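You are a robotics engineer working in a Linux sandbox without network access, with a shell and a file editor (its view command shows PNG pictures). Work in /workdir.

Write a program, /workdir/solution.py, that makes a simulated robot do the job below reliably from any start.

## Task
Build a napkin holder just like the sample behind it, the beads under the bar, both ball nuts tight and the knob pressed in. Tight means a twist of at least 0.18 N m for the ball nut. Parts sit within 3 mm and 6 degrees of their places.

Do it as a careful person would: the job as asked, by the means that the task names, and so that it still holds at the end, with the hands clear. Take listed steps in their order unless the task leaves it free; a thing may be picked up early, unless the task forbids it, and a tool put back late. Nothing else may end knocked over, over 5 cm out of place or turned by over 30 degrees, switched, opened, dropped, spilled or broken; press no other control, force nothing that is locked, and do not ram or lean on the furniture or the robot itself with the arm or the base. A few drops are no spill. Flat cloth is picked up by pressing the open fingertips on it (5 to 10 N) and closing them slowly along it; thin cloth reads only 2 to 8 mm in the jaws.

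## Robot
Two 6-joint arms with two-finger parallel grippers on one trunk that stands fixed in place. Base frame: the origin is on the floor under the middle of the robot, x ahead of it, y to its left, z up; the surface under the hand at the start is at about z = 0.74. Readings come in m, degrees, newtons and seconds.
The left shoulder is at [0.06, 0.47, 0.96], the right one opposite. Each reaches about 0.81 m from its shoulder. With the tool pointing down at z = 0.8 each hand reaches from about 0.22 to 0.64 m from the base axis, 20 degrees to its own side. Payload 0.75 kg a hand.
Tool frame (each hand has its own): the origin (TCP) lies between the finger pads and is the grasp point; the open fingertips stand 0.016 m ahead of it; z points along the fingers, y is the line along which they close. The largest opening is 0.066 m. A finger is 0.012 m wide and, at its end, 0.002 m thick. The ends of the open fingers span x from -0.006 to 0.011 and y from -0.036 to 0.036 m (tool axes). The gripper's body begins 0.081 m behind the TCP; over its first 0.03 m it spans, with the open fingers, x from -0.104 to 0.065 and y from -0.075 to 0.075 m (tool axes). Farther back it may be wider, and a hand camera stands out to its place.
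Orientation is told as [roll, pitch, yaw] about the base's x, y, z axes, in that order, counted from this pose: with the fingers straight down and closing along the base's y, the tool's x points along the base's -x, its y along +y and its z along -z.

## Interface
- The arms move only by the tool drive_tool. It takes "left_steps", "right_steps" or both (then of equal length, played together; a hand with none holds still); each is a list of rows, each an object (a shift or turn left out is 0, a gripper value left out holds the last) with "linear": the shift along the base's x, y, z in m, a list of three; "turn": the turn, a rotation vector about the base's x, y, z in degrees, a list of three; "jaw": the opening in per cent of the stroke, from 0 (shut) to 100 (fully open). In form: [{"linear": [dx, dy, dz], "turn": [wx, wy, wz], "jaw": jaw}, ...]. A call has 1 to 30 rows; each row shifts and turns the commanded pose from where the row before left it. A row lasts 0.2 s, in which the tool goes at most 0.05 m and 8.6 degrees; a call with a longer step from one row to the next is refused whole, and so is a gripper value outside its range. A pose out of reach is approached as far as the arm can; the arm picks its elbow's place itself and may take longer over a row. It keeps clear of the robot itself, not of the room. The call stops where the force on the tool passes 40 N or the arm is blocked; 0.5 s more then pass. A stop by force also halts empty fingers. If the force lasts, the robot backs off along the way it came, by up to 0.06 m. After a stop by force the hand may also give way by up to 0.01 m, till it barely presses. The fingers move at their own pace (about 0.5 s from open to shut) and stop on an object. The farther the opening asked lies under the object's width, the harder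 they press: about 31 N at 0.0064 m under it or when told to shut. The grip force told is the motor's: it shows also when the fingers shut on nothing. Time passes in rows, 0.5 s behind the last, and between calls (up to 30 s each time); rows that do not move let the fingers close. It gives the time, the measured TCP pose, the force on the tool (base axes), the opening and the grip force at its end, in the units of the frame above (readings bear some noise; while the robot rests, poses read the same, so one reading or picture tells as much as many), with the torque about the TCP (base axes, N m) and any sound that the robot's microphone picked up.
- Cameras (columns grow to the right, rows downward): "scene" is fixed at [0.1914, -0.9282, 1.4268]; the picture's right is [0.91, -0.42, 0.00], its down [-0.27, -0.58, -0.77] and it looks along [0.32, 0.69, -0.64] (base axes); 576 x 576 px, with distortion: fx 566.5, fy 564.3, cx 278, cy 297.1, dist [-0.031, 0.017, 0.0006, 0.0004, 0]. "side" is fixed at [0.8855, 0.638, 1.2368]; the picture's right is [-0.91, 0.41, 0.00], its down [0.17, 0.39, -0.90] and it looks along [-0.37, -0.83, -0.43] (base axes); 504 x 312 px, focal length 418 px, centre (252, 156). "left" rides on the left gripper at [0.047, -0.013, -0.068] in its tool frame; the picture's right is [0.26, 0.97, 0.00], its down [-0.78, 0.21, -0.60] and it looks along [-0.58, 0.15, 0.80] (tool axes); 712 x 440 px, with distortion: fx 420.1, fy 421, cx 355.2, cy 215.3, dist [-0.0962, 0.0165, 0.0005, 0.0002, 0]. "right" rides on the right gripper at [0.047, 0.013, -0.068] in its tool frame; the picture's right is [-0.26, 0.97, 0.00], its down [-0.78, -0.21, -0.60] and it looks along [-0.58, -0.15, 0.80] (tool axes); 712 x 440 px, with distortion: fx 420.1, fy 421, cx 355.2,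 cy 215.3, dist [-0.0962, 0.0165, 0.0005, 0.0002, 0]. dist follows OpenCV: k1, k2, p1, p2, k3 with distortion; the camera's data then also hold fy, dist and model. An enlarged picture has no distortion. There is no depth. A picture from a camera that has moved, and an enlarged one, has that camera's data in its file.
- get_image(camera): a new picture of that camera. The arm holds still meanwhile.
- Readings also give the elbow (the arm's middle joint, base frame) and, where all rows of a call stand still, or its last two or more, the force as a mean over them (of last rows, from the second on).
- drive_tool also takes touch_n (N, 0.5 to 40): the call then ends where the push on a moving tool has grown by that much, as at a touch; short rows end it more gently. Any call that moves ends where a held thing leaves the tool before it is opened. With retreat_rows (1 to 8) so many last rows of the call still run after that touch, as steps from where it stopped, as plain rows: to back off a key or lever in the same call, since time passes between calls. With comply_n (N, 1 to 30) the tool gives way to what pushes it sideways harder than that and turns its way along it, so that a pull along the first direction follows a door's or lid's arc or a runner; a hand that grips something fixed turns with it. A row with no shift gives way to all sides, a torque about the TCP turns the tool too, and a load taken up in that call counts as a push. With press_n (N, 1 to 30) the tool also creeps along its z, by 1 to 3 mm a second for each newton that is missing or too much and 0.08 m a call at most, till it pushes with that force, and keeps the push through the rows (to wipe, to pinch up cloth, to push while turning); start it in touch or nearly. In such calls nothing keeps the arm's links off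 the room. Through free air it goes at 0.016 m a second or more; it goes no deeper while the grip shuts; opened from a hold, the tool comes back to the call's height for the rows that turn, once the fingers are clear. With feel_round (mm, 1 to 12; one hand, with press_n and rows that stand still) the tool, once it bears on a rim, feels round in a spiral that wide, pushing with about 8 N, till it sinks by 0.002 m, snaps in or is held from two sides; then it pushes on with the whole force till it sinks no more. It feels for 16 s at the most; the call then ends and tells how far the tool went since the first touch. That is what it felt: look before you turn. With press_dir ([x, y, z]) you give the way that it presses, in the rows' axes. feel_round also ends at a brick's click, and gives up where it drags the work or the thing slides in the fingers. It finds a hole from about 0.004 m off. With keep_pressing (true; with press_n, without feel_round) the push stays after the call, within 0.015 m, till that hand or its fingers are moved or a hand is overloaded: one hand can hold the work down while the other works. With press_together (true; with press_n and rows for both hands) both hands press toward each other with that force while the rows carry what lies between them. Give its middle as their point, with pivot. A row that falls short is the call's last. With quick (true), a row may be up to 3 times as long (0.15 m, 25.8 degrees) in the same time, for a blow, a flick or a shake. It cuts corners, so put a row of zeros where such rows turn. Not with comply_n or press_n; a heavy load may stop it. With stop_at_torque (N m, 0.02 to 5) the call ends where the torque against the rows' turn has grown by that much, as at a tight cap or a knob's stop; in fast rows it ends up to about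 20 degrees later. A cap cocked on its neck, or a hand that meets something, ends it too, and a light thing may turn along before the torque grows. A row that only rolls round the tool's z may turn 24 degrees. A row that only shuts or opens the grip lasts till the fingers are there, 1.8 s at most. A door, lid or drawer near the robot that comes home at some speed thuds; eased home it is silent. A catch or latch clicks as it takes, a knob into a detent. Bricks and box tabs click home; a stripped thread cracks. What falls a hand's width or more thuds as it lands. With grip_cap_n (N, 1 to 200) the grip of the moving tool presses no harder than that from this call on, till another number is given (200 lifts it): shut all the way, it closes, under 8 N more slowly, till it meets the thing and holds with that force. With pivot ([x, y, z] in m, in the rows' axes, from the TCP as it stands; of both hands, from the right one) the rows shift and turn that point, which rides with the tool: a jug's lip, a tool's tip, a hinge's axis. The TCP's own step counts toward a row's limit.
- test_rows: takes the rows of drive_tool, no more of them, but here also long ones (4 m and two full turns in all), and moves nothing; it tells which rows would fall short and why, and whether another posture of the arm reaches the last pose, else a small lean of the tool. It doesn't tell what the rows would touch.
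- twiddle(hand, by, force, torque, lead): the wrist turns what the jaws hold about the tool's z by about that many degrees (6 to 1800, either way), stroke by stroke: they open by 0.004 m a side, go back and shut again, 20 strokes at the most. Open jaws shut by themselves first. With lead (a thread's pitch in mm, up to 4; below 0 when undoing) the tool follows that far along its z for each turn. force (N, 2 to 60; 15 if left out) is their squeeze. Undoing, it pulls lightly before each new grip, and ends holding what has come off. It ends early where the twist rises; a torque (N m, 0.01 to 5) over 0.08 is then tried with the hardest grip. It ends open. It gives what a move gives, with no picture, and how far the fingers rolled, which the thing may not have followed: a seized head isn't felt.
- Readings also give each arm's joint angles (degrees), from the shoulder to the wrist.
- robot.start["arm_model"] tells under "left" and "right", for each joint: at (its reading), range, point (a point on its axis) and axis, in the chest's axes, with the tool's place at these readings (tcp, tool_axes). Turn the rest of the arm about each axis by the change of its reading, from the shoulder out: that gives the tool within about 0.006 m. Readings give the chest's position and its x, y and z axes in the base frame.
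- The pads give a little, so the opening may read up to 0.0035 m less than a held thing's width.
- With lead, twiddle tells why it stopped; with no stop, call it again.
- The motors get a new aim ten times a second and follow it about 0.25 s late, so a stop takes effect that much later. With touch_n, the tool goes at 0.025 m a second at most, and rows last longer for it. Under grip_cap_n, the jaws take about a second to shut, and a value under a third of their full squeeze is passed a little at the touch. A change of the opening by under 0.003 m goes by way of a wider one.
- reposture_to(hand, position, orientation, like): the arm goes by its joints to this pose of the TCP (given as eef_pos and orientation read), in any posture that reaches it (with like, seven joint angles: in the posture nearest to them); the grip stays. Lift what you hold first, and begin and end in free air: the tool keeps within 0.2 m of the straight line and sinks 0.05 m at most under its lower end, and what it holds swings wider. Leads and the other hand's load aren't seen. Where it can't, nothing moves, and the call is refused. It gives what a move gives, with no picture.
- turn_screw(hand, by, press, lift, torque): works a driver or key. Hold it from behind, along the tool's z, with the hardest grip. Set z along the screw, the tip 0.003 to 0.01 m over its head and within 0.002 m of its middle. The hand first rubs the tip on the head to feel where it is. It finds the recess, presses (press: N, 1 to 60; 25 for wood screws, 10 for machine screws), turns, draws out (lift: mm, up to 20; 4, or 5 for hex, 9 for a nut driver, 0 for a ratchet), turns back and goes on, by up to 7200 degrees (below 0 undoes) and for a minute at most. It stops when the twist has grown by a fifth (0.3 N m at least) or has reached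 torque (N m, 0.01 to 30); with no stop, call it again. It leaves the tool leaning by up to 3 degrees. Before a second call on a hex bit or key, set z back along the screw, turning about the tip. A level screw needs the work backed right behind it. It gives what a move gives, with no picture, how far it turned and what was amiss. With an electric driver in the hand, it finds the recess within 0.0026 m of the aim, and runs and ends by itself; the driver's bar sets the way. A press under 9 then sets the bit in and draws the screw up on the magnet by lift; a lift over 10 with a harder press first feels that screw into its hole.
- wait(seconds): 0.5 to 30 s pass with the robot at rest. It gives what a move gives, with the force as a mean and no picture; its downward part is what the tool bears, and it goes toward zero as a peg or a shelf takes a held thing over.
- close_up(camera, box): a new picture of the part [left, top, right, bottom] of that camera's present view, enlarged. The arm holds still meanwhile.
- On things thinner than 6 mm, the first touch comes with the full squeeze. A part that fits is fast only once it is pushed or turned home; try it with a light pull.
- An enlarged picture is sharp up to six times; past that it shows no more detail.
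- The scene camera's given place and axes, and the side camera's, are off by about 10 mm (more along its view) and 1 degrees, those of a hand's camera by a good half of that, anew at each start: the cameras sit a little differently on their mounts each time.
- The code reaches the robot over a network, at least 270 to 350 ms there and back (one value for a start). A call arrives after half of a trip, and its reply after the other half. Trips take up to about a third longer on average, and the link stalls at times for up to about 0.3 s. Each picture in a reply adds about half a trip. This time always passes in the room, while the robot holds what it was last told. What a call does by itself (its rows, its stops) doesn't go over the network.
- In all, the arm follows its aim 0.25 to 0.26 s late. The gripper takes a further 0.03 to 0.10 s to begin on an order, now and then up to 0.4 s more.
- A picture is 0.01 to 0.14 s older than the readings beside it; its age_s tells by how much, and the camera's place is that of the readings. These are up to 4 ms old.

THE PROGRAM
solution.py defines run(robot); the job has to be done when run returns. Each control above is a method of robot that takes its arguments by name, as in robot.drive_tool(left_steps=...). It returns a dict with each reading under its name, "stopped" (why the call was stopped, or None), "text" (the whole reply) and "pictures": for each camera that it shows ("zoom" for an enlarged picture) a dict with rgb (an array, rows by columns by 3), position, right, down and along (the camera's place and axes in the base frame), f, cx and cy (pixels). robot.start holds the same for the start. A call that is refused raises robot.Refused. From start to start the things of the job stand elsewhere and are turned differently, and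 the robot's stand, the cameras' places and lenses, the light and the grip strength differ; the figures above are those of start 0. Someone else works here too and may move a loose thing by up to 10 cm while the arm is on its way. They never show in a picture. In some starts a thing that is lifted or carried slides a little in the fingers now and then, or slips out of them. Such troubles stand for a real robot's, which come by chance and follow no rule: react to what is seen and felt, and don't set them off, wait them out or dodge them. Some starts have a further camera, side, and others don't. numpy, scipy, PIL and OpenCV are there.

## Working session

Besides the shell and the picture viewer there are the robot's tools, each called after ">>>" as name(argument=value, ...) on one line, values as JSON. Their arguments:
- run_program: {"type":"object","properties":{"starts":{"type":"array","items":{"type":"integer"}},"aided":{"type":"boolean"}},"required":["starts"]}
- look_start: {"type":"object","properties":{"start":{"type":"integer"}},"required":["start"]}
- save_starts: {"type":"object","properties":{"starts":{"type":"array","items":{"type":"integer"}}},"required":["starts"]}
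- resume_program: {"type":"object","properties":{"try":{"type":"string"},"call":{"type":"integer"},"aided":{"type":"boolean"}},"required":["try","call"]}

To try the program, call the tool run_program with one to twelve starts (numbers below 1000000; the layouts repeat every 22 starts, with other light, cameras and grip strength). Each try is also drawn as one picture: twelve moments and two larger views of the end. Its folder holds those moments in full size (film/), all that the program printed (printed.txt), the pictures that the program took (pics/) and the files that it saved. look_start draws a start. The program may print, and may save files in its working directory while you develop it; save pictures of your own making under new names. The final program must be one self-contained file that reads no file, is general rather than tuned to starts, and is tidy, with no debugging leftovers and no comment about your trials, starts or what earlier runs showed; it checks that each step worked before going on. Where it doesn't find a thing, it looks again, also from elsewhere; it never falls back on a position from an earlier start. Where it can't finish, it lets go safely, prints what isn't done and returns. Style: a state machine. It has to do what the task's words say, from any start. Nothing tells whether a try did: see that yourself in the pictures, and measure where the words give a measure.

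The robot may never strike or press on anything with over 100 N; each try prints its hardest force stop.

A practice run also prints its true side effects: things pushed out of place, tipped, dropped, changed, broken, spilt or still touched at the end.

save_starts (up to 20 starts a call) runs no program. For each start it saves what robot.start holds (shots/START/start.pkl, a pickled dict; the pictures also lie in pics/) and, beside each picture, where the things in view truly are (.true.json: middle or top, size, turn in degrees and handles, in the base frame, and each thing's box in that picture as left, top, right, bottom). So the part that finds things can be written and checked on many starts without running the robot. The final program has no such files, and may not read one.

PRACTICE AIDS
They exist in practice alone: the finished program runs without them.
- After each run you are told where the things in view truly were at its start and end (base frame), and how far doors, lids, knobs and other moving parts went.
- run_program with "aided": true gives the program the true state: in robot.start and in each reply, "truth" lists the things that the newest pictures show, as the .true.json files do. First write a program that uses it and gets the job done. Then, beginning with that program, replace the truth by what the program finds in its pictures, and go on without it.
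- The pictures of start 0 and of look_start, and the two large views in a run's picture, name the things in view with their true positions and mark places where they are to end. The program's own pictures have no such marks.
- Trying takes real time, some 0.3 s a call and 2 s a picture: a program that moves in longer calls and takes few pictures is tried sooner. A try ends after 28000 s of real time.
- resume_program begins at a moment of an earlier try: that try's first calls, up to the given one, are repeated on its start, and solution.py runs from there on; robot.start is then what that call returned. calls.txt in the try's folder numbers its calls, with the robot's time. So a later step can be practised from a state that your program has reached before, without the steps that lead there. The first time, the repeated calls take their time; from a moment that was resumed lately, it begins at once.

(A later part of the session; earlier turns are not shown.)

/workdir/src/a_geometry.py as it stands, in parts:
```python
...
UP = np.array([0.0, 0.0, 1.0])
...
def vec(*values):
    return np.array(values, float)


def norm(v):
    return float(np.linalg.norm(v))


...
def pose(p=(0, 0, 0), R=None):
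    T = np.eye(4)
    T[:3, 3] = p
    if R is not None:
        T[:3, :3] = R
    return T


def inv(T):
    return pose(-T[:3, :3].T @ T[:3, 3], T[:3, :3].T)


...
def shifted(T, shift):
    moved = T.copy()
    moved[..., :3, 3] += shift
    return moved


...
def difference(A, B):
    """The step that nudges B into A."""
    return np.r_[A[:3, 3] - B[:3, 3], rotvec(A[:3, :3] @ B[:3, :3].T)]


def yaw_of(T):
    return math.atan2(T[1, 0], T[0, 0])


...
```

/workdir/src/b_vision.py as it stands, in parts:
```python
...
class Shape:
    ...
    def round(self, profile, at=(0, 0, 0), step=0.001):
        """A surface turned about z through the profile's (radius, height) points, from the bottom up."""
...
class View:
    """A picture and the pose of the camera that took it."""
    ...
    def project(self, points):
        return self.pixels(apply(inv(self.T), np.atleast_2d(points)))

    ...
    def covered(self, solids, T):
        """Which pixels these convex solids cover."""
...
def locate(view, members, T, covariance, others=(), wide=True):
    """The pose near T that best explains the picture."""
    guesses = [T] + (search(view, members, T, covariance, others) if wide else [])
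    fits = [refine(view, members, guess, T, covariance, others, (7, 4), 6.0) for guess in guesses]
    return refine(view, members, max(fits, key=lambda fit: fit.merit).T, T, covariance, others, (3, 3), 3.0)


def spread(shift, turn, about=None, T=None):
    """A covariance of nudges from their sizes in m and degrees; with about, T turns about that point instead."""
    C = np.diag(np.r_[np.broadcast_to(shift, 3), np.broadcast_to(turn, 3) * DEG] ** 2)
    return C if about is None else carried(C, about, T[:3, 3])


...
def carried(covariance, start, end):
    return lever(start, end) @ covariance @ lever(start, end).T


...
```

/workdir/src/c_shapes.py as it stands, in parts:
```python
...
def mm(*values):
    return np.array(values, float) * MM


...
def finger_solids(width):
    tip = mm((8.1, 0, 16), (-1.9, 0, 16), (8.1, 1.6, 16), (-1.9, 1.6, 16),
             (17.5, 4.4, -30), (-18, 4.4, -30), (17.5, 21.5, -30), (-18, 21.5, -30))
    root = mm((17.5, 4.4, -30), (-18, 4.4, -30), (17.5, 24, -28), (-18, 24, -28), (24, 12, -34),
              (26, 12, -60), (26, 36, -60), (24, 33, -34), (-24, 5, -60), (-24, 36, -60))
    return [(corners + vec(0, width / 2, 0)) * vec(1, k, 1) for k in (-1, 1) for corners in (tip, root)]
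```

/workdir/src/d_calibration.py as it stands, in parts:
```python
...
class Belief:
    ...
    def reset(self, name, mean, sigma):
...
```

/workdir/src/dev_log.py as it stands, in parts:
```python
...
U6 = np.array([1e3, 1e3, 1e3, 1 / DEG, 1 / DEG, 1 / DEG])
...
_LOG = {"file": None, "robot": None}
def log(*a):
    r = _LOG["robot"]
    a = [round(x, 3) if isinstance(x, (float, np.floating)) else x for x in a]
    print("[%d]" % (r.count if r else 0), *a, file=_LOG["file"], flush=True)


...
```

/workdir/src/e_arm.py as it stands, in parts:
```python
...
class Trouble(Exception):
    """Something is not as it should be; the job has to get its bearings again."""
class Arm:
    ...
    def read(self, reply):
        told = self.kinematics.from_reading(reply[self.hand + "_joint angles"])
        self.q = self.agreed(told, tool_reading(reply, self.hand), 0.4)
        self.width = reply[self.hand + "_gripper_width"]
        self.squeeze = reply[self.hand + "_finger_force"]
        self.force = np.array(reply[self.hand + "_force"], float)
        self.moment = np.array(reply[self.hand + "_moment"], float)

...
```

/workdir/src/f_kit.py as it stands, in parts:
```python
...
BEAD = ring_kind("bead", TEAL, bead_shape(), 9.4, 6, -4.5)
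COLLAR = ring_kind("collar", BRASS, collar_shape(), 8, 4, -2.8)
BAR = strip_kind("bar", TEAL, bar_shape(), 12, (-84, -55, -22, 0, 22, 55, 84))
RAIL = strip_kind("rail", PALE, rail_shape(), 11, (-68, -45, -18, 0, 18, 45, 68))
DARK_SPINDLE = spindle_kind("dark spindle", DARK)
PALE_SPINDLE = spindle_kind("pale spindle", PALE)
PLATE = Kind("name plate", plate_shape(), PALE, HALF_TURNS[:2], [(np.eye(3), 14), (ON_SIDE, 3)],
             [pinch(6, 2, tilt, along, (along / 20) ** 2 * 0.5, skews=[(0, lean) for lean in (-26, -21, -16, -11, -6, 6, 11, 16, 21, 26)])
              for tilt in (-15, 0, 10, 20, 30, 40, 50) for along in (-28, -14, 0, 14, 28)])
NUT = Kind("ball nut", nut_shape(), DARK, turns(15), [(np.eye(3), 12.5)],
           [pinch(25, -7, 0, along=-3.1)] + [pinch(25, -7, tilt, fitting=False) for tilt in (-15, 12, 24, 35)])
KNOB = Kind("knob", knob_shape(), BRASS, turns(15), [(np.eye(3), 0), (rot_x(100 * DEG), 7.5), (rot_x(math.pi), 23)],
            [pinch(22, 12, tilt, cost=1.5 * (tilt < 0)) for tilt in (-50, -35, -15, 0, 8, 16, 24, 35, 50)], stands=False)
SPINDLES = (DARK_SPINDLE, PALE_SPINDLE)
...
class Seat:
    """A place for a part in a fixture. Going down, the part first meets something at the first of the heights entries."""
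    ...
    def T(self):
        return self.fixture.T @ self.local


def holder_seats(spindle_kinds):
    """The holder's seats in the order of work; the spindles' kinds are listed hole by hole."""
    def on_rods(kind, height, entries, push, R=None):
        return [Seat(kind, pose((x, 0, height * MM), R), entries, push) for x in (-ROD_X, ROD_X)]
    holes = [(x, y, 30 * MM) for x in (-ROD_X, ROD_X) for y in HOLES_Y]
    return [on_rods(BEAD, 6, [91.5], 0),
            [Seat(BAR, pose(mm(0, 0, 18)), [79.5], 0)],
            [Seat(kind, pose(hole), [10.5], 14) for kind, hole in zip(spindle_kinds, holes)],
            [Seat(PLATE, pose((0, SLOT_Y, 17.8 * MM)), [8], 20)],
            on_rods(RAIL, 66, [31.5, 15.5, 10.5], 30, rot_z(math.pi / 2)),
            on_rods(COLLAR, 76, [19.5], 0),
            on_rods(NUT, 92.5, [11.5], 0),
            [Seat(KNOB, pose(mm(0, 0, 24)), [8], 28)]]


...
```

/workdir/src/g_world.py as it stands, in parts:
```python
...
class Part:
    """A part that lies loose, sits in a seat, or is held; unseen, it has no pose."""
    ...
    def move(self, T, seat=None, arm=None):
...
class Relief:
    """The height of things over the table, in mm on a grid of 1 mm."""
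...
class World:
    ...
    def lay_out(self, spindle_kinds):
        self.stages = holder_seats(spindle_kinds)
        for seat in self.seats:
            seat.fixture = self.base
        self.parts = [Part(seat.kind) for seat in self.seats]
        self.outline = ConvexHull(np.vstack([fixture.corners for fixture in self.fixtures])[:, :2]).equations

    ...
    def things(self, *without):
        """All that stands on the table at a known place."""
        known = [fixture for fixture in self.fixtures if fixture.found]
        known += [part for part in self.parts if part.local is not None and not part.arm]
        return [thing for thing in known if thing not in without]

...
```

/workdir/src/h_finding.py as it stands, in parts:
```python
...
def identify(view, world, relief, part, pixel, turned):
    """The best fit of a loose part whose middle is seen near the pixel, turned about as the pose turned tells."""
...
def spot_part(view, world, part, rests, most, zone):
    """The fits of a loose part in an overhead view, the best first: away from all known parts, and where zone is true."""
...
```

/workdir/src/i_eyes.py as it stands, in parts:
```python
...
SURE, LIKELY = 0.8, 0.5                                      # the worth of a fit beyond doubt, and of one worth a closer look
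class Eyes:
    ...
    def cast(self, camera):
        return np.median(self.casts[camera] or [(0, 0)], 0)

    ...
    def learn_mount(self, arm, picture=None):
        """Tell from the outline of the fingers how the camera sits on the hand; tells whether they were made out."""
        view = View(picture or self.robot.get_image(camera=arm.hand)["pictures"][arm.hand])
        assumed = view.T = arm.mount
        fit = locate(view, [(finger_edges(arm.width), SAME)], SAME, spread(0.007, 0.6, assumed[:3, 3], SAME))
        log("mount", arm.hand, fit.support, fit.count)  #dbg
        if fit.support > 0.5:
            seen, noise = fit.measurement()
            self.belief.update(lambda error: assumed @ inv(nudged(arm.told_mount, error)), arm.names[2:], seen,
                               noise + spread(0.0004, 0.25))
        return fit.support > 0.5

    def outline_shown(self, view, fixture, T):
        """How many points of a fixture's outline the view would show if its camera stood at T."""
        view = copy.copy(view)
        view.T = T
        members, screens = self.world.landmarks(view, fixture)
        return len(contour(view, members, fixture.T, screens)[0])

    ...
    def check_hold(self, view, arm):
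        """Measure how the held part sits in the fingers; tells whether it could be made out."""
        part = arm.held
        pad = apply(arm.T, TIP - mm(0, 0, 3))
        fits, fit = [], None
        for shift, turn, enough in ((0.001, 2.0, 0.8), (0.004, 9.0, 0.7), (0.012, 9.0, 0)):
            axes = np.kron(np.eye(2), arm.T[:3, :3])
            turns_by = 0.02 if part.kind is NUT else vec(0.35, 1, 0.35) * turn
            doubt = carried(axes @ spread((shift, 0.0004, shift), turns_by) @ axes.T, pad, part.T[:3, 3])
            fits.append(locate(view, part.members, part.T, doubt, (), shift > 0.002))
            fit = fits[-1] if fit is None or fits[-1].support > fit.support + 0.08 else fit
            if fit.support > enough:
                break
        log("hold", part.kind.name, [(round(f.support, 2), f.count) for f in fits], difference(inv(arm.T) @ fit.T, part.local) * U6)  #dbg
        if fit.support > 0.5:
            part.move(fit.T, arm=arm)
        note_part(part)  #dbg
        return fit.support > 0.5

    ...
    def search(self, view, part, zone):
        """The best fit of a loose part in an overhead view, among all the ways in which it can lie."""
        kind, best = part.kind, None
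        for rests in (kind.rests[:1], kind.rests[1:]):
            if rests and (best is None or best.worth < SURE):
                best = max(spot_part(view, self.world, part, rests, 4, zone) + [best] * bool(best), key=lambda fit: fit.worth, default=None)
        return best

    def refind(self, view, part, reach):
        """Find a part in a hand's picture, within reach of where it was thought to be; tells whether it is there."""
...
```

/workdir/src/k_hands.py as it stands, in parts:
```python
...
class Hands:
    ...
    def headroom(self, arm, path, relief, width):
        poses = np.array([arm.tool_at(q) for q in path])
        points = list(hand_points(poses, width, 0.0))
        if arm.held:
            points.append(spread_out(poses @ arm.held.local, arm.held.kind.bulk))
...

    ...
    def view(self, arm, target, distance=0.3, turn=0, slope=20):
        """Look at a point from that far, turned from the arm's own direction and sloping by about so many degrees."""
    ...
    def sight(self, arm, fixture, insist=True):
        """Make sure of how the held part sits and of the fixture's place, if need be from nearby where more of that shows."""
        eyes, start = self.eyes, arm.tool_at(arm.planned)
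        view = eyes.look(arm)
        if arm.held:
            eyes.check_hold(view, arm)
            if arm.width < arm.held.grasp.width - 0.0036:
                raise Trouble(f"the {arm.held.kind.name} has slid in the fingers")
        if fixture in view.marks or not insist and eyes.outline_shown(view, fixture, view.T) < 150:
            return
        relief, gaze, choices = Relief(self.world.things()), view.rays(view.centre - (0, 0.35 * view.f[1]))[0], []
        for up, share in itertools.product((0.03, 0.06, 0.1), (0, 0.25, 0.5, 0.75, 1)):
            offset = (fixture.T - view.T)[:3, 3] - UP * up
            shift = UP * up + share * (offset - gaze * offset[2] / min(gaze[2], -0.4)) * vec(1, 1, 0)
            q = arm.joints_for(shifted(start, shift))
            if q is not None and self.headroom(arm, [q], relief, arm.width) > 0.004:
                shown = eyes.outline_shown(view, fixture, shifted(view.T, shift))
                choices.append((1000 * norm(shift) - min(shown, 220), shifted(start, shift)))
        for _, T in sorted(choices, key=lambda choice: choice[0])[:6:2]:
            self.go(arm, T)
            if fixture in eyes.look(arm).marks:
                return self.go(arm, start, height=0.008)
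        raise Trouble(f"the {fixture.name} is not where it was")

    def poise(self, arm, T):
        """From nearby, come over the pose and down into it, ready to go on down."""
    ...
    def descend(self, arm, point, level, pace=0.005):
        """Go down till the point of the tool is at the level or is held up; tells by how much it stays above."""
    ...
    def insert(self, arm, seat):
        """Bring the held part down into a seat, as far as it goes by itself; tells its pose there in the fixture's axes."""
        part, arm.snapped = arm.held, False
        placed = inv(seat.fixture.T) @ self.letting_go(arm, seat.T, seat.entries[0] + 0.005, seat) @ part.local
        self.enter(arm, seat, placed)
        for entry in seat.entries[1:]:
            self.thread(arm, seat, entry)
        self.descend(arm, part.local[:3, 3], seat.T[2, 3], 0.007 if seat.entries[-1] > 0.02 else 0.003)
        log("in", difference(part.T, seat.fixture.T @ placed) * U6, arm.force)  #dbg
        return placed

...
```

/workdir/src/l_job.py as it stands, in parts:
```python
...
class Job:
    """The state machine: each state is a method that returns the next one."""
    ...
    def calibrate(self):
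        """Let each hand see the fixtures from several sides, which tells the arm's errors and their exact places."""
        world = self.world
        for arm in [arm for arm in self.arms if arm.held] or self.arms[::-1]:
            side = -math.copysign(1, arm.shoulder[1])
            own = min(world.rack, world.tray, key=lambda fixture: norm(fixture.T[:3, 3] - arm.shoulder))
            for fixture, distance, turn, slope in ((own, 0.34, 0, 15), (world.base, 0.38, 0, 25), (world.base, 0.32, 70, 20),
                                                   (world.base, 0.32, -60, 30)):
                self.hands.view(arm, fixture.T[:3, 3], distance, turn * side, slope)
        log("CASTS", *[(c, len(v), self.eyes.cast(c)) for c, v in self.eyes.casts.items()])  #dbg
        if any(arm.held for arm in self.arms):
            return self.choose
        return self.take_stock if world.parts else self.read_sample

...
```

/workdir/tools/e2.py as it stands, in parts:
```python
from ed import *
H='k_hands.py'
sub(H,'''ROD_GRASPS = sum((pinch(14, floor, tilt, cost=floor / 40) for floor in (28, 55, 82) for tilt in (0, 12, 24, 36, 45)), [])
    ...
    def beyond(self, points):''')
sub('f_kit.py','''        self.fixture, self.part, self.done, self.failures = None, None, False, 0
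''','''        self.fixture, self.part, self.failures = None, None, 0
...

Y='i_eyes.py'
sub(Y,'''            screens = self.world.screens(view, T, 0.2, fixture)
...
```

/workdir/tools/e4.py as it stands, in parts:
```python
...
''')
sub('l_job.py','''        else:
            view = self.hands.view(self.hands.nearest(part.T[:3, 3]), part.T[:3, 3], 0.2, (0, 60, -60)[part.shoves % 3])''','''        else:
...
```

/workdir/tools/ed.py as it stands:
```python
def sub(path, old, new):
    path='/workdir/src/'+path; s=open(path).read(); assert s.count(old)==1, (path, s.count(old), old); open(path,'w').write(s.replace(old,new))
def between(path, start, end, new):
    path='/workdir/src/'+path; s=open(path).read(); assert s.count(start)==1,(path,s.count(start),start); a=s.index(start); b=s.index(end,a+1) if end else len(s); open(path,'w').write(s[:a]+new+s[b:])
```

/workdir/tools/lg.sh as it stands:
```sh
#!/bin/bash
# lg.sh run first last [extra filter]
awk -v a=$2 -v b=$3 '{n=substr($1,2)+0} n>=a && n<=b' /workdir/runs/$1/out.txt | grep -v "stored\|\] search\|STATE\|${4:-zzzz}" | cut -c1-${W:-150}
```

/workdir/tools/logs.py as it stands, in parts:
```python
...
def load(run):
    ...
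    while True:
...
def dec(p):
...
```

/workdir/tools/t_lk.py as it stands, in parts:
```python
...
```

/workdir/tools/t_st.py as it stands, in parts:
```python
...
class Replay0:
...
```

```bash
cd /workdir; W=150 tools/lg.sh 030_start6607 810 900 "go \|settle"; W=150 tools/lg.sh 030_start6603 829 910 "settle"; cd tools; python3 t_lk.py 030_start6607 730 755 799 810 >/dev/null 2>&1; cd ..; grep -n "def knob_shape" -A10 src/c_shapes.py
```

```text
[810] look right base 0.88/555/4
[810] refind knob 0.44 0.47/82 [ 1.93 -0.83 -0.24  3.25  0.4  -0.02]
[810]   other 0.83 0.82 0.83/128 [   2.33    0.5    22.85 -179.86   -0.22   -0.04]
[810] NO ROUTE knob
[810] LOOSEN knob [ 0.4  -0.28  0.78] [ 0. -0. -1.] None
[810] DRAG right 0.0/18.3 [-18.   0.   0.]
[812] look right
[812] refind knob 0.83 0.83/114 [-0.14 -0.23  0.02 -0.38 -0.55  0.02]
[814] down [ 0.71  0.01  0.06 -0.09 -0.37 -0.12] [ 2.6 -0.2  3.4]
[815] dragged [-22.96   4.06  -0.2    0.59  -0.73   0.15] [-18.   0.   0.] [0.3 1.7 6.2]
[818] look right base 0.88/737/7 tray 0.98/126/1
[818] refind knob 0.41 0.42/85 [-0.25  0.47 -0.02 -1.34  0.06  0.03]
[818]   other 0.62 0.55 0.55/43 [ -3.93  -1.1  -22.96 179.99   0.2    0.02]
[818] MOVE knob right 0.7/1.0 True [ 0.38 -0.28  0.76] [ 0.37 -0.15  0.78]
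[820] look right base 0.85/254/1
[820] refind knob 0.47 0.48/86 [ 2.2  -0.99  0.03 -0.56  0.75  0.06]
[820]   other 0.65 0.60 0.64/146 [-10.07   1.19  10.19  69.36  84.88  72.93]
[820] NO ROUTE knob
[820] LOOSEN knob [ 0.37 -0.28  0.77] [ 0.    0.99 -0.15] None
[822] look right base 0.90/902/6 rack 0.97/108/1 tray 1.00/86/0
[822] refind knob 0.50 0.60/98 [ 0.2   0.6  -0.03 -0.8  -0.09 -9.18]
[822]   other 0.66 0.55 0.55/82 [ 12.98  -1.32  12.75  57.28  70.59 -82.32]
[822] NO ROUTE knob
[822] LOOSEN knob [ 0.38 -0.28  0.78] [-0.  0. -1.] None
[822] DRAG right 0.0/18.3 [18.  0.  0.]
[824] look right
[824] refind knob 0.36 0.38/117 [-1.99 -1.89  0.15 -0.59  0.62 -0.05]
[824]   other 0.68 0.50 0.52/141 [-12.16   2.9  -14.18 -67.2  -61.37  67.81]
[824] NO ROUTE knob
[824] LOOSEN knob [ 0.37 -0.27  0.76] [ 0.    0.99 -0.1 ] None
[826] look right base 0.89/886/6 rack 0.96/107/0 tray 1.00/85/0
[826] refind knob 0.62 0.63/89 [-0.82  0.17 -0.01  0.08 -0.92  2.86]
[826]   other 0.64 0.80 0.90/72 [ -0.91   0.67  -1.61  -2.36 -14.79  -2.01]
[826] MOVE knob right 2.2/2.8 True [ 0.37 -0.27  0.76] [ 0.37 -0.15  0.78]
[828] look right
[828] refind knob 0.89 0.91/109 [ 0.32 -0.49  0.06 -0.36 -3.26 -0.92]
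[834] down [-2.01 -0.47 -0.87 -0.12  0.24 -0.22] [-2.6 -1.1  2.8]
[835] grip 20.4 28.7 [-2.23 -0.5  -0.78 -0.06  0.33 -0.1 ] [-3.9 -1.7  3.3]
[836] lift [-4.2  -0.85 19.64 -0.1   0.93 -0.09] [ 5.1  0.9 -2.6]
[838] look right base 0.90/532/9
[838] hold knob [(0.91, 77)] [ 0.13  0.09 -0.3  -0.13 -0.37  0.09]
[840] look right base 0.90/422/8
[840] hold knob [(0.91, 79)] [ 0.26  0.1  -0.45  0.01 -0.15 -0.  ]
[849] sink [-0.18 -0.12  0.14] [-1.2 -0.4  4.8] 0.0
[850] sink [0.28 0.12 0.13] [-0.2  0.7  7.2] 2.5
[853] look right base 0.91/396/6
[853] hold knob [(0.93, 81)] [ 0.55  0.8   0.   -1.71  0.13  1.2 ]
[861] sink [-0.73  0.83 -4.29] [0.9 1.7 0.5] 0.0
[863]   ! right None {'heard': 'snap'} [ 0.4 -0.2  4.2] w 20.1
[863] in [-1.01  0.6   0.46  0.11 -0.16  0.04] [ 0.4 -0.2  4.2]
[863] before [ 371.64 -143.28  811.9 ]
[864] push [ 372.25 -143.17  811.56] [-0.4 -1.4 23.4]
[868] look right base 0.90/490/6 tray 0.98/83/1
[868] inspect knob 0.92 0.93/87 [-0.6  -0.1   0.19 -0.43 -0.26 -0.01]
[868] CHECK knob 0.2
[871] look right base 0.92/718/21 rack 0.96/272/1
[871] inspect name plate 0.92 0.92/87 [-0.05 -0.09  0.1  -0.05 -0.67 -0.28]
[871] CHECK name plate 0.1
[829] confirm base 0.83/612 [-20.73   6.68  -7.52   0.18   0.58   5.02]
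[829] confirm rack 0.95/328 [ 1.53  1.36 -8.75  0.12  0.15 -0.09]
[829] confirm tray 1.00/248 [-0.31 -1.13 -0.48  0.07  0.17  0.02]
[829] go right [ 0.48 -0.22  0.96] room 110 1 1
[831] look right base 0.82/599/27 rack 0.88/263/1
[831] inspect ball nut 0.17 0.43/31 [-0.14 -0.24 -2.62 -0.11 -0.06  0.  ]
[831] inspect ball nut 0.90 0.91/55 [ 0.39  0.03  2.72 -0.27  0.36  0.  ]
[831] go right [ 0.5  -0.16  0.86] room 20 1 1
[834] nut 0.92/64 [1.87 0.52 4.02] in hand [ 0.04  2.45 39.8 ]
[837] down [ 0.7  -0.2  -0.16  0.03  0.1  -0.41] [-0.4 -0.9  1.4]
[839] nut 0.87/66 [ 0.57 -0.1   4.31] in hand [-0.83  0.64  4.03]
[841] nut 0.89/66 [0.03 0.06 4.31] in hand [-0.77  0.57  3.97]
[843] twist False q6 162 [-0.05 -0.05  0.05] [-3.6 -3.6 -0.5] w 23.3
[846] nut 0.90/65 [ 0.77 -0.81  3.47] in hand [-1.77 -0.86  9.09]
[848] twist False q6 162 [ 0.01 -0.12  0.1 ] [-3.7 -4.7 -0.7] w 23.6
[851] nut 0.90/64 [ 4.15 -2.34  2.64] in hand [1.55 3.1  9.07]
[855] down [-1.02  0.54  0.07 -0.19  0.19 -0.06] [ 0.3 -0.3  2.4]
[857] nut 0.80/66 [-0.42 -0.15  2.64] in hand [0.32 1.29 5.22]
[859] twist False q6 161 [ 0.07 -0.12  0.05] [-4.9 -4.   0.3] w 23.9
[862] nut 0.89/64 [1.36 0.4  1.65] in hand [1.58 0.46 7.46]
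[864]   ! right stopped in row 25 (right hand): the torque grew by the amount asked; the commanded pose is now the measured one {'stopped in row 25 (r
[864] twist True q6 98 [-0.16  0.24 -0.13] [0.9 1.1 0. ] w 22.9
[867] nut 0.87/59 [0.41 1.48 1.37] in hand [ 3.46 -2.32  6.28]
[875] down [-0.14  0.62 -0.22  0.23 -0.39  0.02] [0.1 0.2 1.7]
[877] nut 0.88/66 [-0.16  0.16  1.35] in hand [ 0.29 -0.15  4.99]
[889] WRENCH 6 0.184 idle 0.064 grip 22.5 [0.06 0.09 0.07 0.14 0.12 0.19 0.14 0.22 0.22 0.18] [ 0.5 -2.7  3.4]
[894] look right base 0.84/856/2
[894] inspect ball nut 0.88 0.88/64 [ 0.16 -0.3  -0.03  0.22  0.12  0.  ]
[894] CHECK ball nut -0.0
[894] go right [ 0.35 -0.25  0.93] room 30 2 1
[897] look right base 0.87/1001/19 rack 0.94/164/1
[897] inspect name plate 0.87 0.89/85 [-0.4   0.13 -1.99  0.43 -0.79  0.35]
[897] CHECK name plate -2.0
[897] MOVE ball nut right 0.0/0.0 True [ 0.4  -0.35  0.77] [ 0.34 -0.15  0.85]
[897] go right [ 0.4  -0.35  0.81] room 24 1 1
[899] look right
[899] refind ball nut 0.91 1.00/64 [ 8.15 -4.69  0.31 -0.01  0.    0.03]
[906] down [-0.86 -0.08  0.59  0.39 -0.14  0.08] [ 0.3 -0.2  2. ]
[907] grip 23.5 22.4 [-1.07 -0.48  0.12  0.29 -0.11  0.17] [-0.4  0.   2.1]
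[908] lift [ 2.95  1.38 25.61  0.54 -0.46  0.1 ] [ 0.6  0.5 -2.9]
[908] go right [ 0.35 -0.15  0.88] room 16 3 1
[909]   ! right stopped in row 9 (right hand): the held thing left the tool; the commanded pose is now the measured one {'heard': 'thud', 'stopped in 
[909] TROUBLE the ball nut slipped out of the fingers
[909] go right [ 0.26 -0.57  1.05] room 86 1 1
[910]   ! right None {'heard': 'thud'} [ 3.4 -0.8  0.6] w 0.1
100:def knob_shape():
101-    crown = [(7.9 + 3 * math.cos(a), 20 + 3 * math.sin(a)) for a in np.linspace(0, 1.4, 36)]
102-    shape = Shape().round(mm((2.8, -8), (3.8, -7), (3.8, 0))).round(mm((8, 0), (8, 3), (5, 6), (5, 10), (10.9, 13), *crown))
103-    outward = vec(1, 0, 0)
104-    shape.rim(0, 8 * MM, -UP, outward).rim(13 * MM, 10.9 * MM, vec(1, 0, -2), outward)
105-    shape.rim(-7 * MM, 3.8 * MM, vec(1, 0, -1), outward).ball(mm(0, 0, 20), 10.9 * MM, 19 * MM, 21.6 * MM)
106-    return shape.post(10.9 * MM, 13 * MM, 21.5 * MM).post(8 * MM, 0, 3 * MM).post(4.5 * MM, -8 * MM, 13 * MM)
107-
108-
109-def finger_edges(width):
110-    """The outline of the two fingers that their own camera sees, in the tool's axes."""
```

View /workdir/view/out.png

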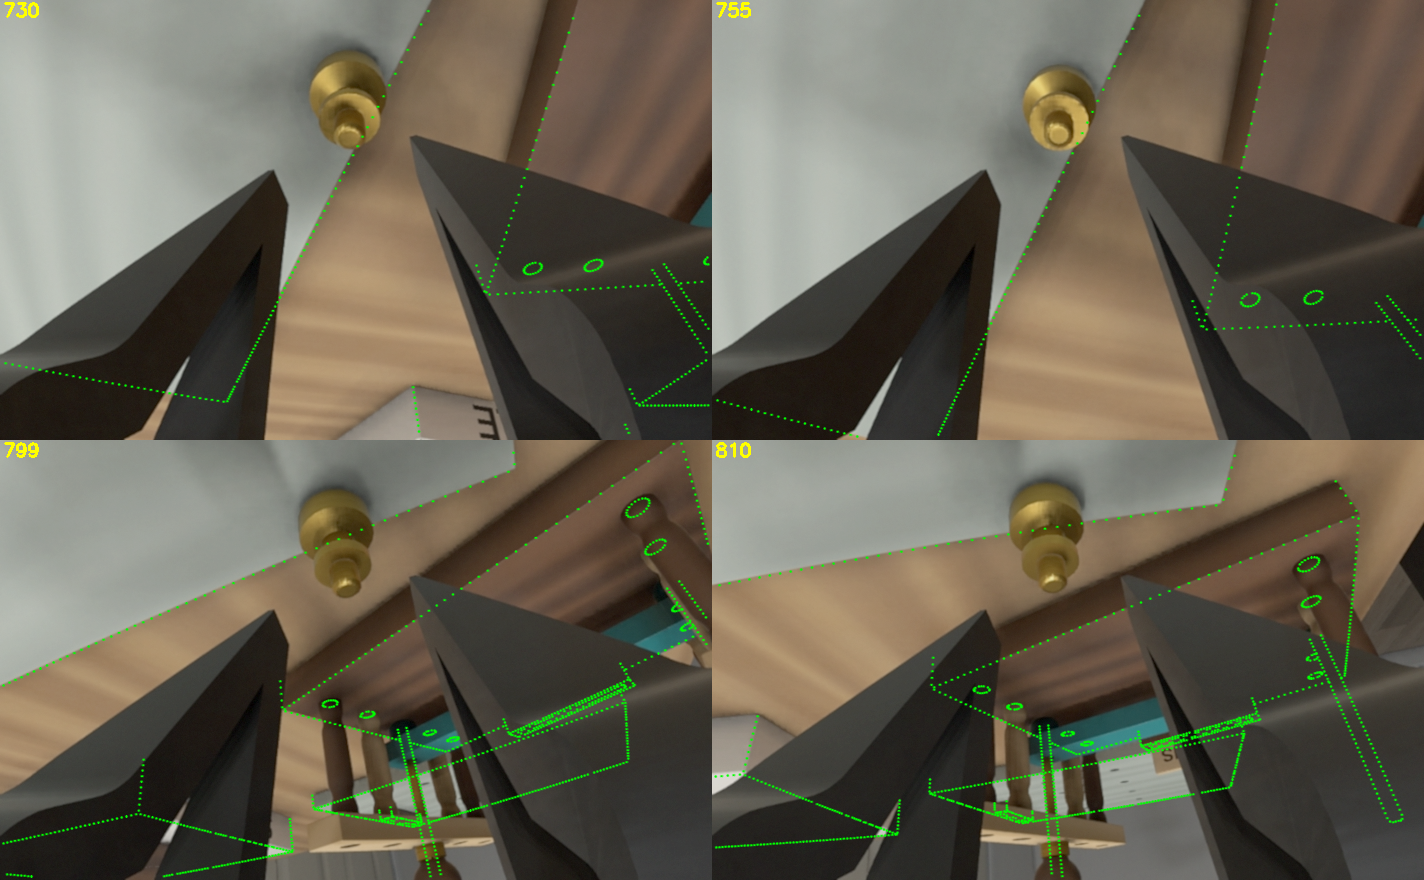

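```bash
cd /workdir; cat src/h_finding.py; ls tools
```

```text
# ---------------------------------------------------------------- finding things in pictures

JITTER = [mm(0, 0, 0), mm(4, 0, 0), mm(-4, 0, 0), mm(0, 4, 0), mm(0, -4, 0)]
GLARE = 215     # a pixel that is so bright in all three colours tells nothing of a thing's own


def around(point, distance):
    """The corners of the square of table that reaches that far from the point."""
    return vec(point[0] - distance, point[1] - distance, TABLE_Z), vec(point[0] + distance, point[1] + distance, TRAY_Z)


def tiles(view, pixels):
    """Boxes, each a third of the view across, that between them cover these pixels."""
    size = vec(view.width, view.height) // 3
    last = vec(view.width, view.height) - size
    pixels = pixels[view.shows(pixels)]
    corners = np.array(list(itertools.product(*(np.linspace(0, end, 33).round() for end in last))))
    low, high = corners + 10 * (corners > 0), corners + size - 10 * (corners < last)
    inside = ((pixels > low[:, None]) & (pixels < high[:, None])).all(2)
    left, weight, boxes = inside.any(0), 1 / inside.sum(0).clip(1) ** 2, []
    while left.any():
        best = (inside[:, left] @ weight[left]).argmax()
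        left &= ~inside[best]
        boxes.append([int(edge) for edge in (*corners[best], *(corners[best] + size))])
    return boxes


def share(view, tint, size):
    """For each pixel, how much of the square of that many pixels around it has the tint."""
    return cv2.blur(view.tinted(tint).astype(np.float32), (size, size))


def within(view, pixels):
    """What the view shows inside the outline of these pixels."""
    mask = np.zeros(view.blind.shape, np.uint8)
    if len(pixels) > 2:
        cv2.fillConvexPoly(mask, cv2.convexHull(np.round(pixels).astype(np.int32)), 1)
    return cv2.erode(mask, np.ones((3, 3), np.uint8)) > view.blind


def steep(view, points):
    """Whether the view looks down on each point steeply enough to tell what lies there."""
    sight = points - view.T[:3, 3]
    return np.linalg.norm(sight[..., :2], axis=-1) < -1.15 * sight[..., 2]


def paleness(view, pixels):
    """How light and yellow the view is at these pixels, which tells pale wood from dark."""
    u, v = np.round(pixels).astype(int).T
    light, _, yellow = np.median(view.hues()[v, u], 0)
    return light + 8 * yellow


def spot_fixture(views, fixture, members, corners, taken):
    """The best fit of a fixture between two corners that lies on none of the fixtures taken, or None."""
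    coarse = overhead(views, corners[0] - mm(150, 150, 0), corners[1] + mm(150, 150, 0), 0.003)
    if fixture.tint is TEAL:
        gate = share(coarse, TEAL, 25) > 0.02
    else:
        gate = share(coarse, fixture.tint, 35) > 0.35
    for other in taken:
        gate &= ~coarse.covered(other.members[0][0].solids, other.T)
    poses = [pose((0, 0, fixture.level), R) for R in turns(4, 180)]
    fits = []
    for _, pixel, index in sweep(coarse, members, poses, gate, 5):
        T = pose(coarse.on_level(pixel, fixture.level)[0], poses[index][:3, :3])
        if all(norm((T - fit.T)[:2, 3]) > 0.02 for fit in fits):
            fine = overhead(views, *around(T[:3, 3], 0.23), 0.0015)
            both = [locate(fine, members, T @ pose(R=R), spread((0.005, 0.005, 0.004), (0.7, 0.7, 2))) for R in HALF_TURNS[:2]]
            fits.append(max(both, key=lambda fit: fit.merit))
            if fits[-1].support > 0.8:
                break
    return max((fit for fit in fits if fit.support > 0.6 and fit.count > 100), key=lambda fit: fit.merit, default=None)


def match_part(view, world, part, T, doubt, wide=True):
    """Fit a part near T; the fit's worth joins how well its edges and its colour agree."""
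    fit = locate(view, part.members, T, doubt, world.screens(view, T, part.kind.length / 2 + 0.01, part), wide)
    inside = within(view, fit.pixels) & (view.rgb.min(2) < GLARE)
    colour = view.tinted(part.kind.tint)[inside].sum() / (inside.sum() + 1)
    fit.worth = fit.support * min(1.0, 0.4 + colour) * min(1.0, 0.5 + fit.count / 50) - 0.008 * fit.cost
    return fit


def identify(view, world, relief, part, pixel, turned):
    """The best fit of a loose part whose middle is seen near the pixel, turned about as the pose turned tells."""
    kind, guesses, fits = part.kind, [], []
    for level, shift in itertools.product((TABLE_Z, TRAY_Z), JITTER):
        T = relief.lay(kind, pose(view.on_level(pixel, level + turned[2, 3])[0] + shift, turned[:3, :3]))
        T = pose(view.on_level(pixel, T[2, 3])[0], T[:3, :3])
        if all(abs(T[2, 3] - other[2, 3]) > 0.003 or norm(difference(T, other)[3:]) > 5 * DEG for other in guesses):
            guesses.append(T)
    for T in guesses:
        tilt = 0.3 if np.abs(T[2, :3]).max() > 0.9999 else 4
        fit = match_part(view, world, part, T, spread((0.003, 0.003, 0.001), (tilt, tilt, 2 if kind.length > 0.05 else 8)),
                         kind.length > 0.1)
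        rest = min((abs(relief.lay(kind, shifted(fit.T, shift / 2))[2, 3] - fit.T[2, 3]) for shift in JITTER))
        fit.worth -= min(0.3, 20 * max(rest - 0.003, 0))
        fits.append(fit)
    return max(fits, key=lambda fit: fit.worth)


def spot_part(view, world, part, rests, most, zone):
    """The fits of a loose part in an overhead view, the best first: away from all known parts, and where zone is true."""
    kind = part.kind
    solids = [(thing, apply(thing.T @ M, corners)) for thing in world.things(part) for shape, M in thing.members
              for corners in shape.solids]
    known = view.covered([c for thing, c in solids if isinstance(thing, Part) or c[:, 2].max() > TABLE_Z + 0.035], SAME)
    free = view.tinted(kind.tint) & (cv2.dilate(known.astype(np.uint8), np.ones((5, 5), np.uint8)) == 0)
    gate = cv2.dilate((cv2.blur(free.astype(np.float32), (5, 5)) > 0.6).astype(np.uint8), np.ones((11, 11), np.uint8)) > known
    v, u = np.mgrid[4:view.height:8, 4:view.width:8]
    gate &= np.kron(zone(view.on_level(np.c_[u.ravel(), v.ravel()], TABLE_Z + 0.01)).reshape(u.shape), np.ones((8, 8), bool))
    poses = kind.resting(rests)
    places = sweep(view, part.members, [shifted(T, UP * (TABLE_Z + 0.008)) for T in poses], gate, most)
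    if not places:
        return []
    relief = Relief(world.things(part))
    fellows = Relief([other for other in world.things(part, *world.fixtures) if other.kind.tint is kind.tint and not other.seat])
    fits = [identify(view, world, relief, part, pixel, poses[index]) for _, pixel, index in places]
    for fit in fits:
        inside = within(view, fit.pixels)
        fit.worth -= known[inside].sum() / (inside.sum() + 1) / 2
        fit.worth -= 0.3 * (fellows.top(apply(fit.T, 0.5 * kind.bulk)) > TABLE_Z).any()
    return sorted(fits, key=lambda fit: -fit.worth)
build.sh
e1.py
e2.py
e3.py
e4.py
ed.py
lg.sh
lib.py
logs.py
m.py
m2.py
mont.py
t_all.py
t_base.py
t_bead.py
t_c.py
t_cache.py
t_cal.py
t_cal2.py
t_calls.py
t_cmd.py
t_col.py
t_depth.py
t_dr.py
t_drag.py
t_ekf.py
t_end.py
t_f.py
t_f3.py
t_fing.py
t_fing0.py
t_fing2.py
t_fix.py
t_fric.py
t_fric2.py
t_g.py
t_geo.py
t_j.py
t_k.py
t_kin.py
t_knob.py
t_knob2.py
t_lk.py
t_mask.py
t_mock.py
t_n.py
t_nr.py
t_o.py
t_parts.py
t_piv.py
t_pl.py
t_plan.py
t_pnp.py
t_prof.py
t_q.py
t_replay.py
t_rev.py
t_rods.py
t_roll.py
t_self.py
t_self2.py
t_sm.py
t_sp.py
t_sp2.py
t_st.py
t_stock.py
t_top.py
t_v.py
t_v2.py
t_z.py
truth.py
```

```bash
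cd /workdir/tools; cat > /tmp/e.py <<'E'
from ed import *
sub('l_job.py','''            for fixture, distance, turn, slope in ((own, 0.34, 0, 15), (world.base, 0.38, 0, 25), (world.base, 0.32, 70, 20),
                                                   (world.base, 0.32, -60, 30)):''','''            for fixture, distance, turn, slope in ((world.base, 0.38, 0, 25), (world.base, 0.32, 70, 20),
                                                   (world.base, 0.32, -60, 30), (own, 0.34, 0, 15)):''')
sub('k_hands.py','''            if q is not None and self.headroom(arm, [q], relief, arm.width) > 0.004:
                shown = eyes.outline_shown(view, fixture, shifted(view.T, shift))
                choices.append((1000 * norm(shift) - min(shown, 220), shifted(start, shift)))
''','''            if q is not None and self.headroom(arm, [q], relief, arm.width) > 0.004:
                shown = eyes.outline_shown(view, fixture, shifted(view.T, shift))
                choices += [(1000 * norm(shift) - min(shown, 220), shifted(start, shift))] * (shown > 85)
''')
sub('k_hands.py','''        raise Trouble(f"the {fixture.name} is not where it was")

    def poise''','''        if choices or fixture is self.world.base:
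            raise Trouble(f"the {fixture.name} is not where it was")

    def poise''')
sub('k_hands.py','''        self.descend(arm, part.local[:3, 3], seat.T[2, 3], 0.007 if seat.entries[-1] > 0.02 else 0.003)''',
'''        short = 0.002 * (seat.kind is KNOB)     # it is to snap in under the push, where that is heard
        self.descend(arm, part.local[:3, 3], seat.T[2, 3] + short, 0.007 if seat.entries[-1] > 0.02 else 0.003)''')
sub('f_kit.py','''[Seat(KNOB, pose(mm(0, 0, 24)), [8], 28)]''','''[Seat(KNOB, pose(mm(0, 0, 24)), [8], 30)]''')
between('i_eyes.py','''        fits, fit = [], None
        for shift, turn, enough''','''        if fit.support > 0.5:
            part.move(fit.T, arm=arm)''','''        fit = None
        fits = []  #dbg
        for shift, turn, enough in ((0.001, 2.0, 0.8), (0.004, 9.0, 0.7), (0.012, 9.0, 0)):
            axes = np.kron(np.eye(2), arm.T[:3, :3])
            turns_by = 0.02 if part.kind is NUT else vec(0.35, 1, 0.35) * turn
            doubt = carried(axes @ spread((shift, 0.0004, shift), turns_by) @ axes.T, pad, part.T[:3, 3])
            other = locate(view, part.members, part.T, doubt, (), shift > 0.002)
            fits.append(other)  #dbg
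            if fit is None or other.support > fit.support + 0.08 and other.support * other.count > 28:
                fit = other
            if fit.support > enough:
                break
        log("hold", part.kind.name, [(round(f.support, 2), f.count) for f in fits], difference(inv(arm.T) @ fit.T, part.local) * U6)  #dbg
''')
E
PYTHONPATH=. python3 /tmp/e.py; cd ..; grep -h "hold " runs/030_start*/out.txt | sed 's/^[^ ]* hold //' | awk -F'[[(,)]' '{print $1,$4}' | awk '{n=$NF; $NF=""; c[$0]++; if(!($0 in lo)||n<lo[$0])lo[$0]=n; s[$0]+=n} END{for(k in c)print k,c[k],"min",lo[k],"mean",s[k]/c[k]}'; for s in 6600 6605 6608 6612 6614 6616; do grep -A30 "MOVE knob" runs/030_start$s/out.txt | grep "sink\|snap\|\] in \|before\|push\|CHECK knob" | cut -c1-110; echo; done
```

```text
dark spindle  175 min 73 mean 112.343
rail  58 min 86 mean 163.483
pale spindle  200 min 69 mean 103.335
ball nut  49 min 38 mean 43.102
knob  25 min 37 mean 51.08
collar  63 min 65 mean 74.7778
bead  68 min 67 mean 76.8824
name plate  58 min 9 mean 45.0345
bar  32 min 121 mean 149.062
[923] sink [-0.7  -0.25 -4.11] [1.6 0.3 1. ] 0.0
[925] in [-0.66 -0.24  0.75  0.01  0.23 -0.16] [-0.9 -1.   4.3]
[925] before [ 446.11 -194.87  812.6 ]
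[926]   ! right None {'heard': 'snap'} [ 2.9  1.2 20.2] w 20.3
[926] push [ 446.28 -195.08  811.51] [ 2.9  1.2 20.2]
[930] CHECK knob 1.0

[1033] sink [-0.36 -0.64 -3.83] [-0.2 -0.5  0.7] 0.0
[1034] in [ 0.04 -0.24  0.24 -0.06  0.09 -0.03] [-1.  -1.   0.5]
[1034] before [ 454.63 -109.6   812.06]
[1035] push [ 453.42 -110.28  810.14] [ 0.2  0.  17.6]
[1039] CHECK knob -0.9
[1048] push [ 453.18 -110.25  823.63] [ 0.9  0.5 27.2]

[1129] sink [ 0.85  1.11 -1.46] [-1.3 -2.   3.9] 0.0
[1130] sink [ 0.78  0.97 -2.15] [ 0.5 -0.2  4. ] 2.5
[1131] sink [-1.02 -0.12 -7.53] [1.4 0.4 2.3] 5.0
[1131] in [-1.02 -0.12  0.47 -0.31  0.54  0.12] [1.4 0.4 2.3]
[1131] before [446.41 -39.67 814.59]
[1132]   ! right None {'heard': 'snap'} [ 2.7  0.2 18.8] w 20.2
[1132] push [446.47 -40.8  813.52] [ 2.7  0.2 18.8]
[1136] CHECK knob -0.9

[1280] sink [ 0.11  0.18 -2.9 ] [ 0.  -0.3  1.1] 0.0
[1281] sink [-0.51 -0.31 -4.8 ] [1.8 0.6 0.1] 2.5
[1282] in [-0.76 -0.42  0.78 -0.07 -0.06 -0.1 ] [-0.1 -0.7  2. ]
[1282] before [ 465.7  -103.78  813.4 ]
[1283]   ! right None {'heard': 'snap'} [ 5.7  3.9 20.3] w 20.5
[1283] push [ 465.55 -103.49  812.1 ] [ 5.7  3.9 20.3]
[1287] CHECK knob 0.5

[1020] sink [-0.57  0.77 -2.37] [0.1 0.6 1.2] 0.0
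[1021] sink [-1.11  0.22 -4.3 ] [ 0.7 -0.4  0.9] 2.5
[1024]   ! right None {'heard': 'snap'} [ 0.7 -0.8  4.3] w 20.6
[1024] in [-1.02  0.58 -0.07 -0.19  0.06 -0.07] [ 0.7 -0.8  4.3]
[1024] before [355.51 -40.18 811.42]
[1025] push [355.46 -40.76 810.55] [ 2.7  1.9 20.3]
[1029] CHECK knob -0.8

[818] sink [-0.8   0.3  -3.78] [1.4 0.5 1.9] 0.0
[819] in [-0.26  0.83  0.23  0.14  0.22 -0.02] [1.8 0.1 1.9]
[819] before [ 461.88 -161.13  811.9 ]
[820]   ! right None {'heard': 'snap'} [ 1.7  1.3 18.3] w 20.3
[820] push [ 461.18 -162.29  810.72] [ 1.7  1.3 18.3]
[824] CHECK knob -0.4
```

```bash
cd /workdir/tools; cat > /tmp/e.py <<'E'
from ed import *
between('i_eyes.py','''            rough = self.search(flat, part, lambda points: np.linalg.norm((points - T[:3, 3])''','''        found = fit.worth > LIKELY and fit.count > 30''','''            for rest in part.kind.rests:
                for rough in spot_part(flat, world, part, [rest], 4, lambda at: np.linalg.norm((at - T[:3, 3])[:, :2], axis=1) < reach)[:1]:
                    turned = pose(UP * rest[2, 3], rough.T[:3, :3])
                    other = identify(view, world, Relief(world.things(part)), part, view.project(rough.T[:3, 3]), turned)
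                    log("  other", "%.2f %.2f %.2f/%d" % (rough.worth, other.worth, other.support, other.count), difference(other.T, T) * U6)  #dbg
                    fit = other if other.worth > fit.worth + 0.02 else fit
                if fit.worth > SURE:
                    break
''')
E
PYTHONPATH=. python3 /tmp/e.py
cat > t_ref.py <<'E'
# re-run the recorded refinds of loose parts that needed a search
from t_st import *
from lib import _LOG
import io,re,sys
KINDS={k.name:k for k in (BEAD,COLLAR,BAR,RAIL,KNOB,NUT,PLATE)+SPINDLES}
for run in sys.argv[1:]:
    lines=open('/workdir/runs/%s/out.txt'%run).read().split('\n')
    todo={}
    for a,b in zip(lines,lines[1:]):
        m=re.match(r'\[(\d+)\] refind (.*?) (-?\d\.\d\d) ',a)
        if m and 'other' in b and 'spindle' not in m[2]:
            w=re.match(r'\[\d+\]   other (\S+) (\S+)',b)
            if max(float(m[3]),float(w[2]))<0.8: todo[int(m[1])]=(m[2],a,b)
    if not todo: continue
    rb=Replay0(run); job=Job(rb); w=job.world; w.lay_out([DARK_SPINDLE,PALE_SPINDLE,PALE_SPINDLE,DARK_SPINDLE]*2)
    casts=pickle.load(open(sorted(glob.glob('/workdir/runs/%s/snap_*'%run))[-1],'rb'))['casts']; job.eyes.casts=casts
    n=0; cur=None; st=None
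    for name,kw,r in rb.L:
        if name=='note' and kw=='view' and n in todo: st=r
        if name=='note' and kw=='part' and n in todo and st and r[0]==todo[n][0]:
            hand,VT,AT,width,fx,parts=st; st=None
            v=View(dec(list(cur['pictures'].values())[0]),job.eyes.cast(hand)); v.T=VT
            v.blind=cv2.dilate(v.covered(finger_solids(width),AT).astype(np.uint8),np.ones((7,7),np.uint8))>0
            for nm,T in fx: job.belief.reset(nm,vec(*T[:2,3],yaw_of(T)),vec(1e-3,1e-3,1e-3))
            w.parts=[]
            for nm,T in parts:
                p=Part(KINDS[nm]); p.move(T); w.parts.append(p)
            p=min((p for p in w.parts if p.kind.name==r[0]),key=lambda p:norm((p.T-r[1])[:3,3]))
            _LOG['file']=io.StringIO(); T0=p.T
            ok=job.eyes.refind(v,p,0.03)
            d=norm((p.T-r[1])[:3,3])*1e3; up=abs(p.T[2,:3]-r[1][2,:3]); tilt=np.degrees(np.arccos(np.clip(max((p.kind.alike[:,:3,:3]@p.T[2,:3])@r[1][2,:3]),-1,1)))
            got=[l.split()[3] for l in _LOG['file'].getvalue().split('\n') if 'other' in l]
            print(run[:3],run[9:],n,r[0],'old',todo[n][1].split()[-7 if 0 else 2+len(r[0].split())],todo[n][2].split()[2:4],'new',got,ok,'CHANGED %.0f mm %.0f deg'%(d,tilt) if d>2 or tilt>20 else '',flush=True)
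        if name in('note','refused','start'): continue
        n+=1
        if n in todo: cur=r
E
(python3 t_ref.py $(ls ../runs | grep "^030_start") > /tmp/c1.txt 2>&1 &  python3 t_ref.py $(ls ../runs | grep "^029_start") > /tmp/c2.txt 2>&1; wait); cat /tmp/c1.txt /tmp/c2.txt | wc -l;  cat /tmp/c1.txt /tmp/c2.txt | cut -c1-140 | head -120
```

```text
30
Traceback (most recent call last):
  File "/workdir/tools/t_ref.py", line 15, in <module>
    rb=Replay0(run); job=Job(rb); w=job.world; w.lay_out([DARK_SPINDLE,PALE_SPINDLE,PALE_SPINDLE,DARK_SPINDLE]*2)
                                               ~~~~~~~~~^^^^^^^^^^^^^^^^^^^^^^^^^^^^^^^^^^^^^^^^^^^^^^^^^^^^^^^^^
  File "g_world.py", line 153, in lay_out
  File "g_world.py", line 24, in corners
    """data: list of [view,T,cov,others,extra]; make(G,extra)->members"""
                     ^^^^^^
  File "g_world.py", line 20, in T
    P,N,_=sh.outline(apply(inv(M),eye)); Ps.append(apply(M,P)); Ns.append(N@M[:3,:3].T)
                      ^^^^^^^^^^^^^^^^^^^^^^
  File "d_calibration.py", line 13, in __getitem__
    for p in view.project(apply(T,P)): cv2.circle(im,tuple(np.round(((p+.5)*sc-.5)*16).astype(int).tolist()),int(10*max(1,sc/2)),col,-1,cv2.
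                     ~~~~^^^^^^^^^^^^
KeyError: 'base'
Traceback (most recent call last):
  File "/workdir/tools/t_ref.py", line 15, in <module>
    rb=Replay0(run); job=Job(rb); w=job.world; w.lay_out([DARK_SPINDLE,PALE_SPINDLE,PALE_SPINDLE,DARK_SPINDLE]*2)
                                               ~~~~~~~~~^^^^^^^^^^^^^^^^^^^^^^^^^^^^^^^^^^^^^^^^^^^^^^^^^^^^^^^^^
  File "g_world.py", line 153, in lay_out
  File "g_world.py", line 24, in corners
    """data: list of [view,T,cov,others,extra]; make(G,extra)->members"""
                     ^^^^^^
  File "g_world.py", line 20, in T
    P,N,_=sh.outline(apply(inv(M),eye)); Ps.append(apply(M,P)); Ns.append(N@M[:3,:3].T)
                      ^^^^^^^^^^^^^^^^^^^^^^
  File "d_calibration.py", line 13, in __getitem__
    for p in view.project(apply(T,P)): cv2.circle(im,tuple(np.round(((p+.5)*sc-.5)*16).astype(int).tolist()),int(10*max(1,sc/2)),col,-1,cv2.
                     ~~~~^^^^^^^^^^^^
KeyError: 'base'
```

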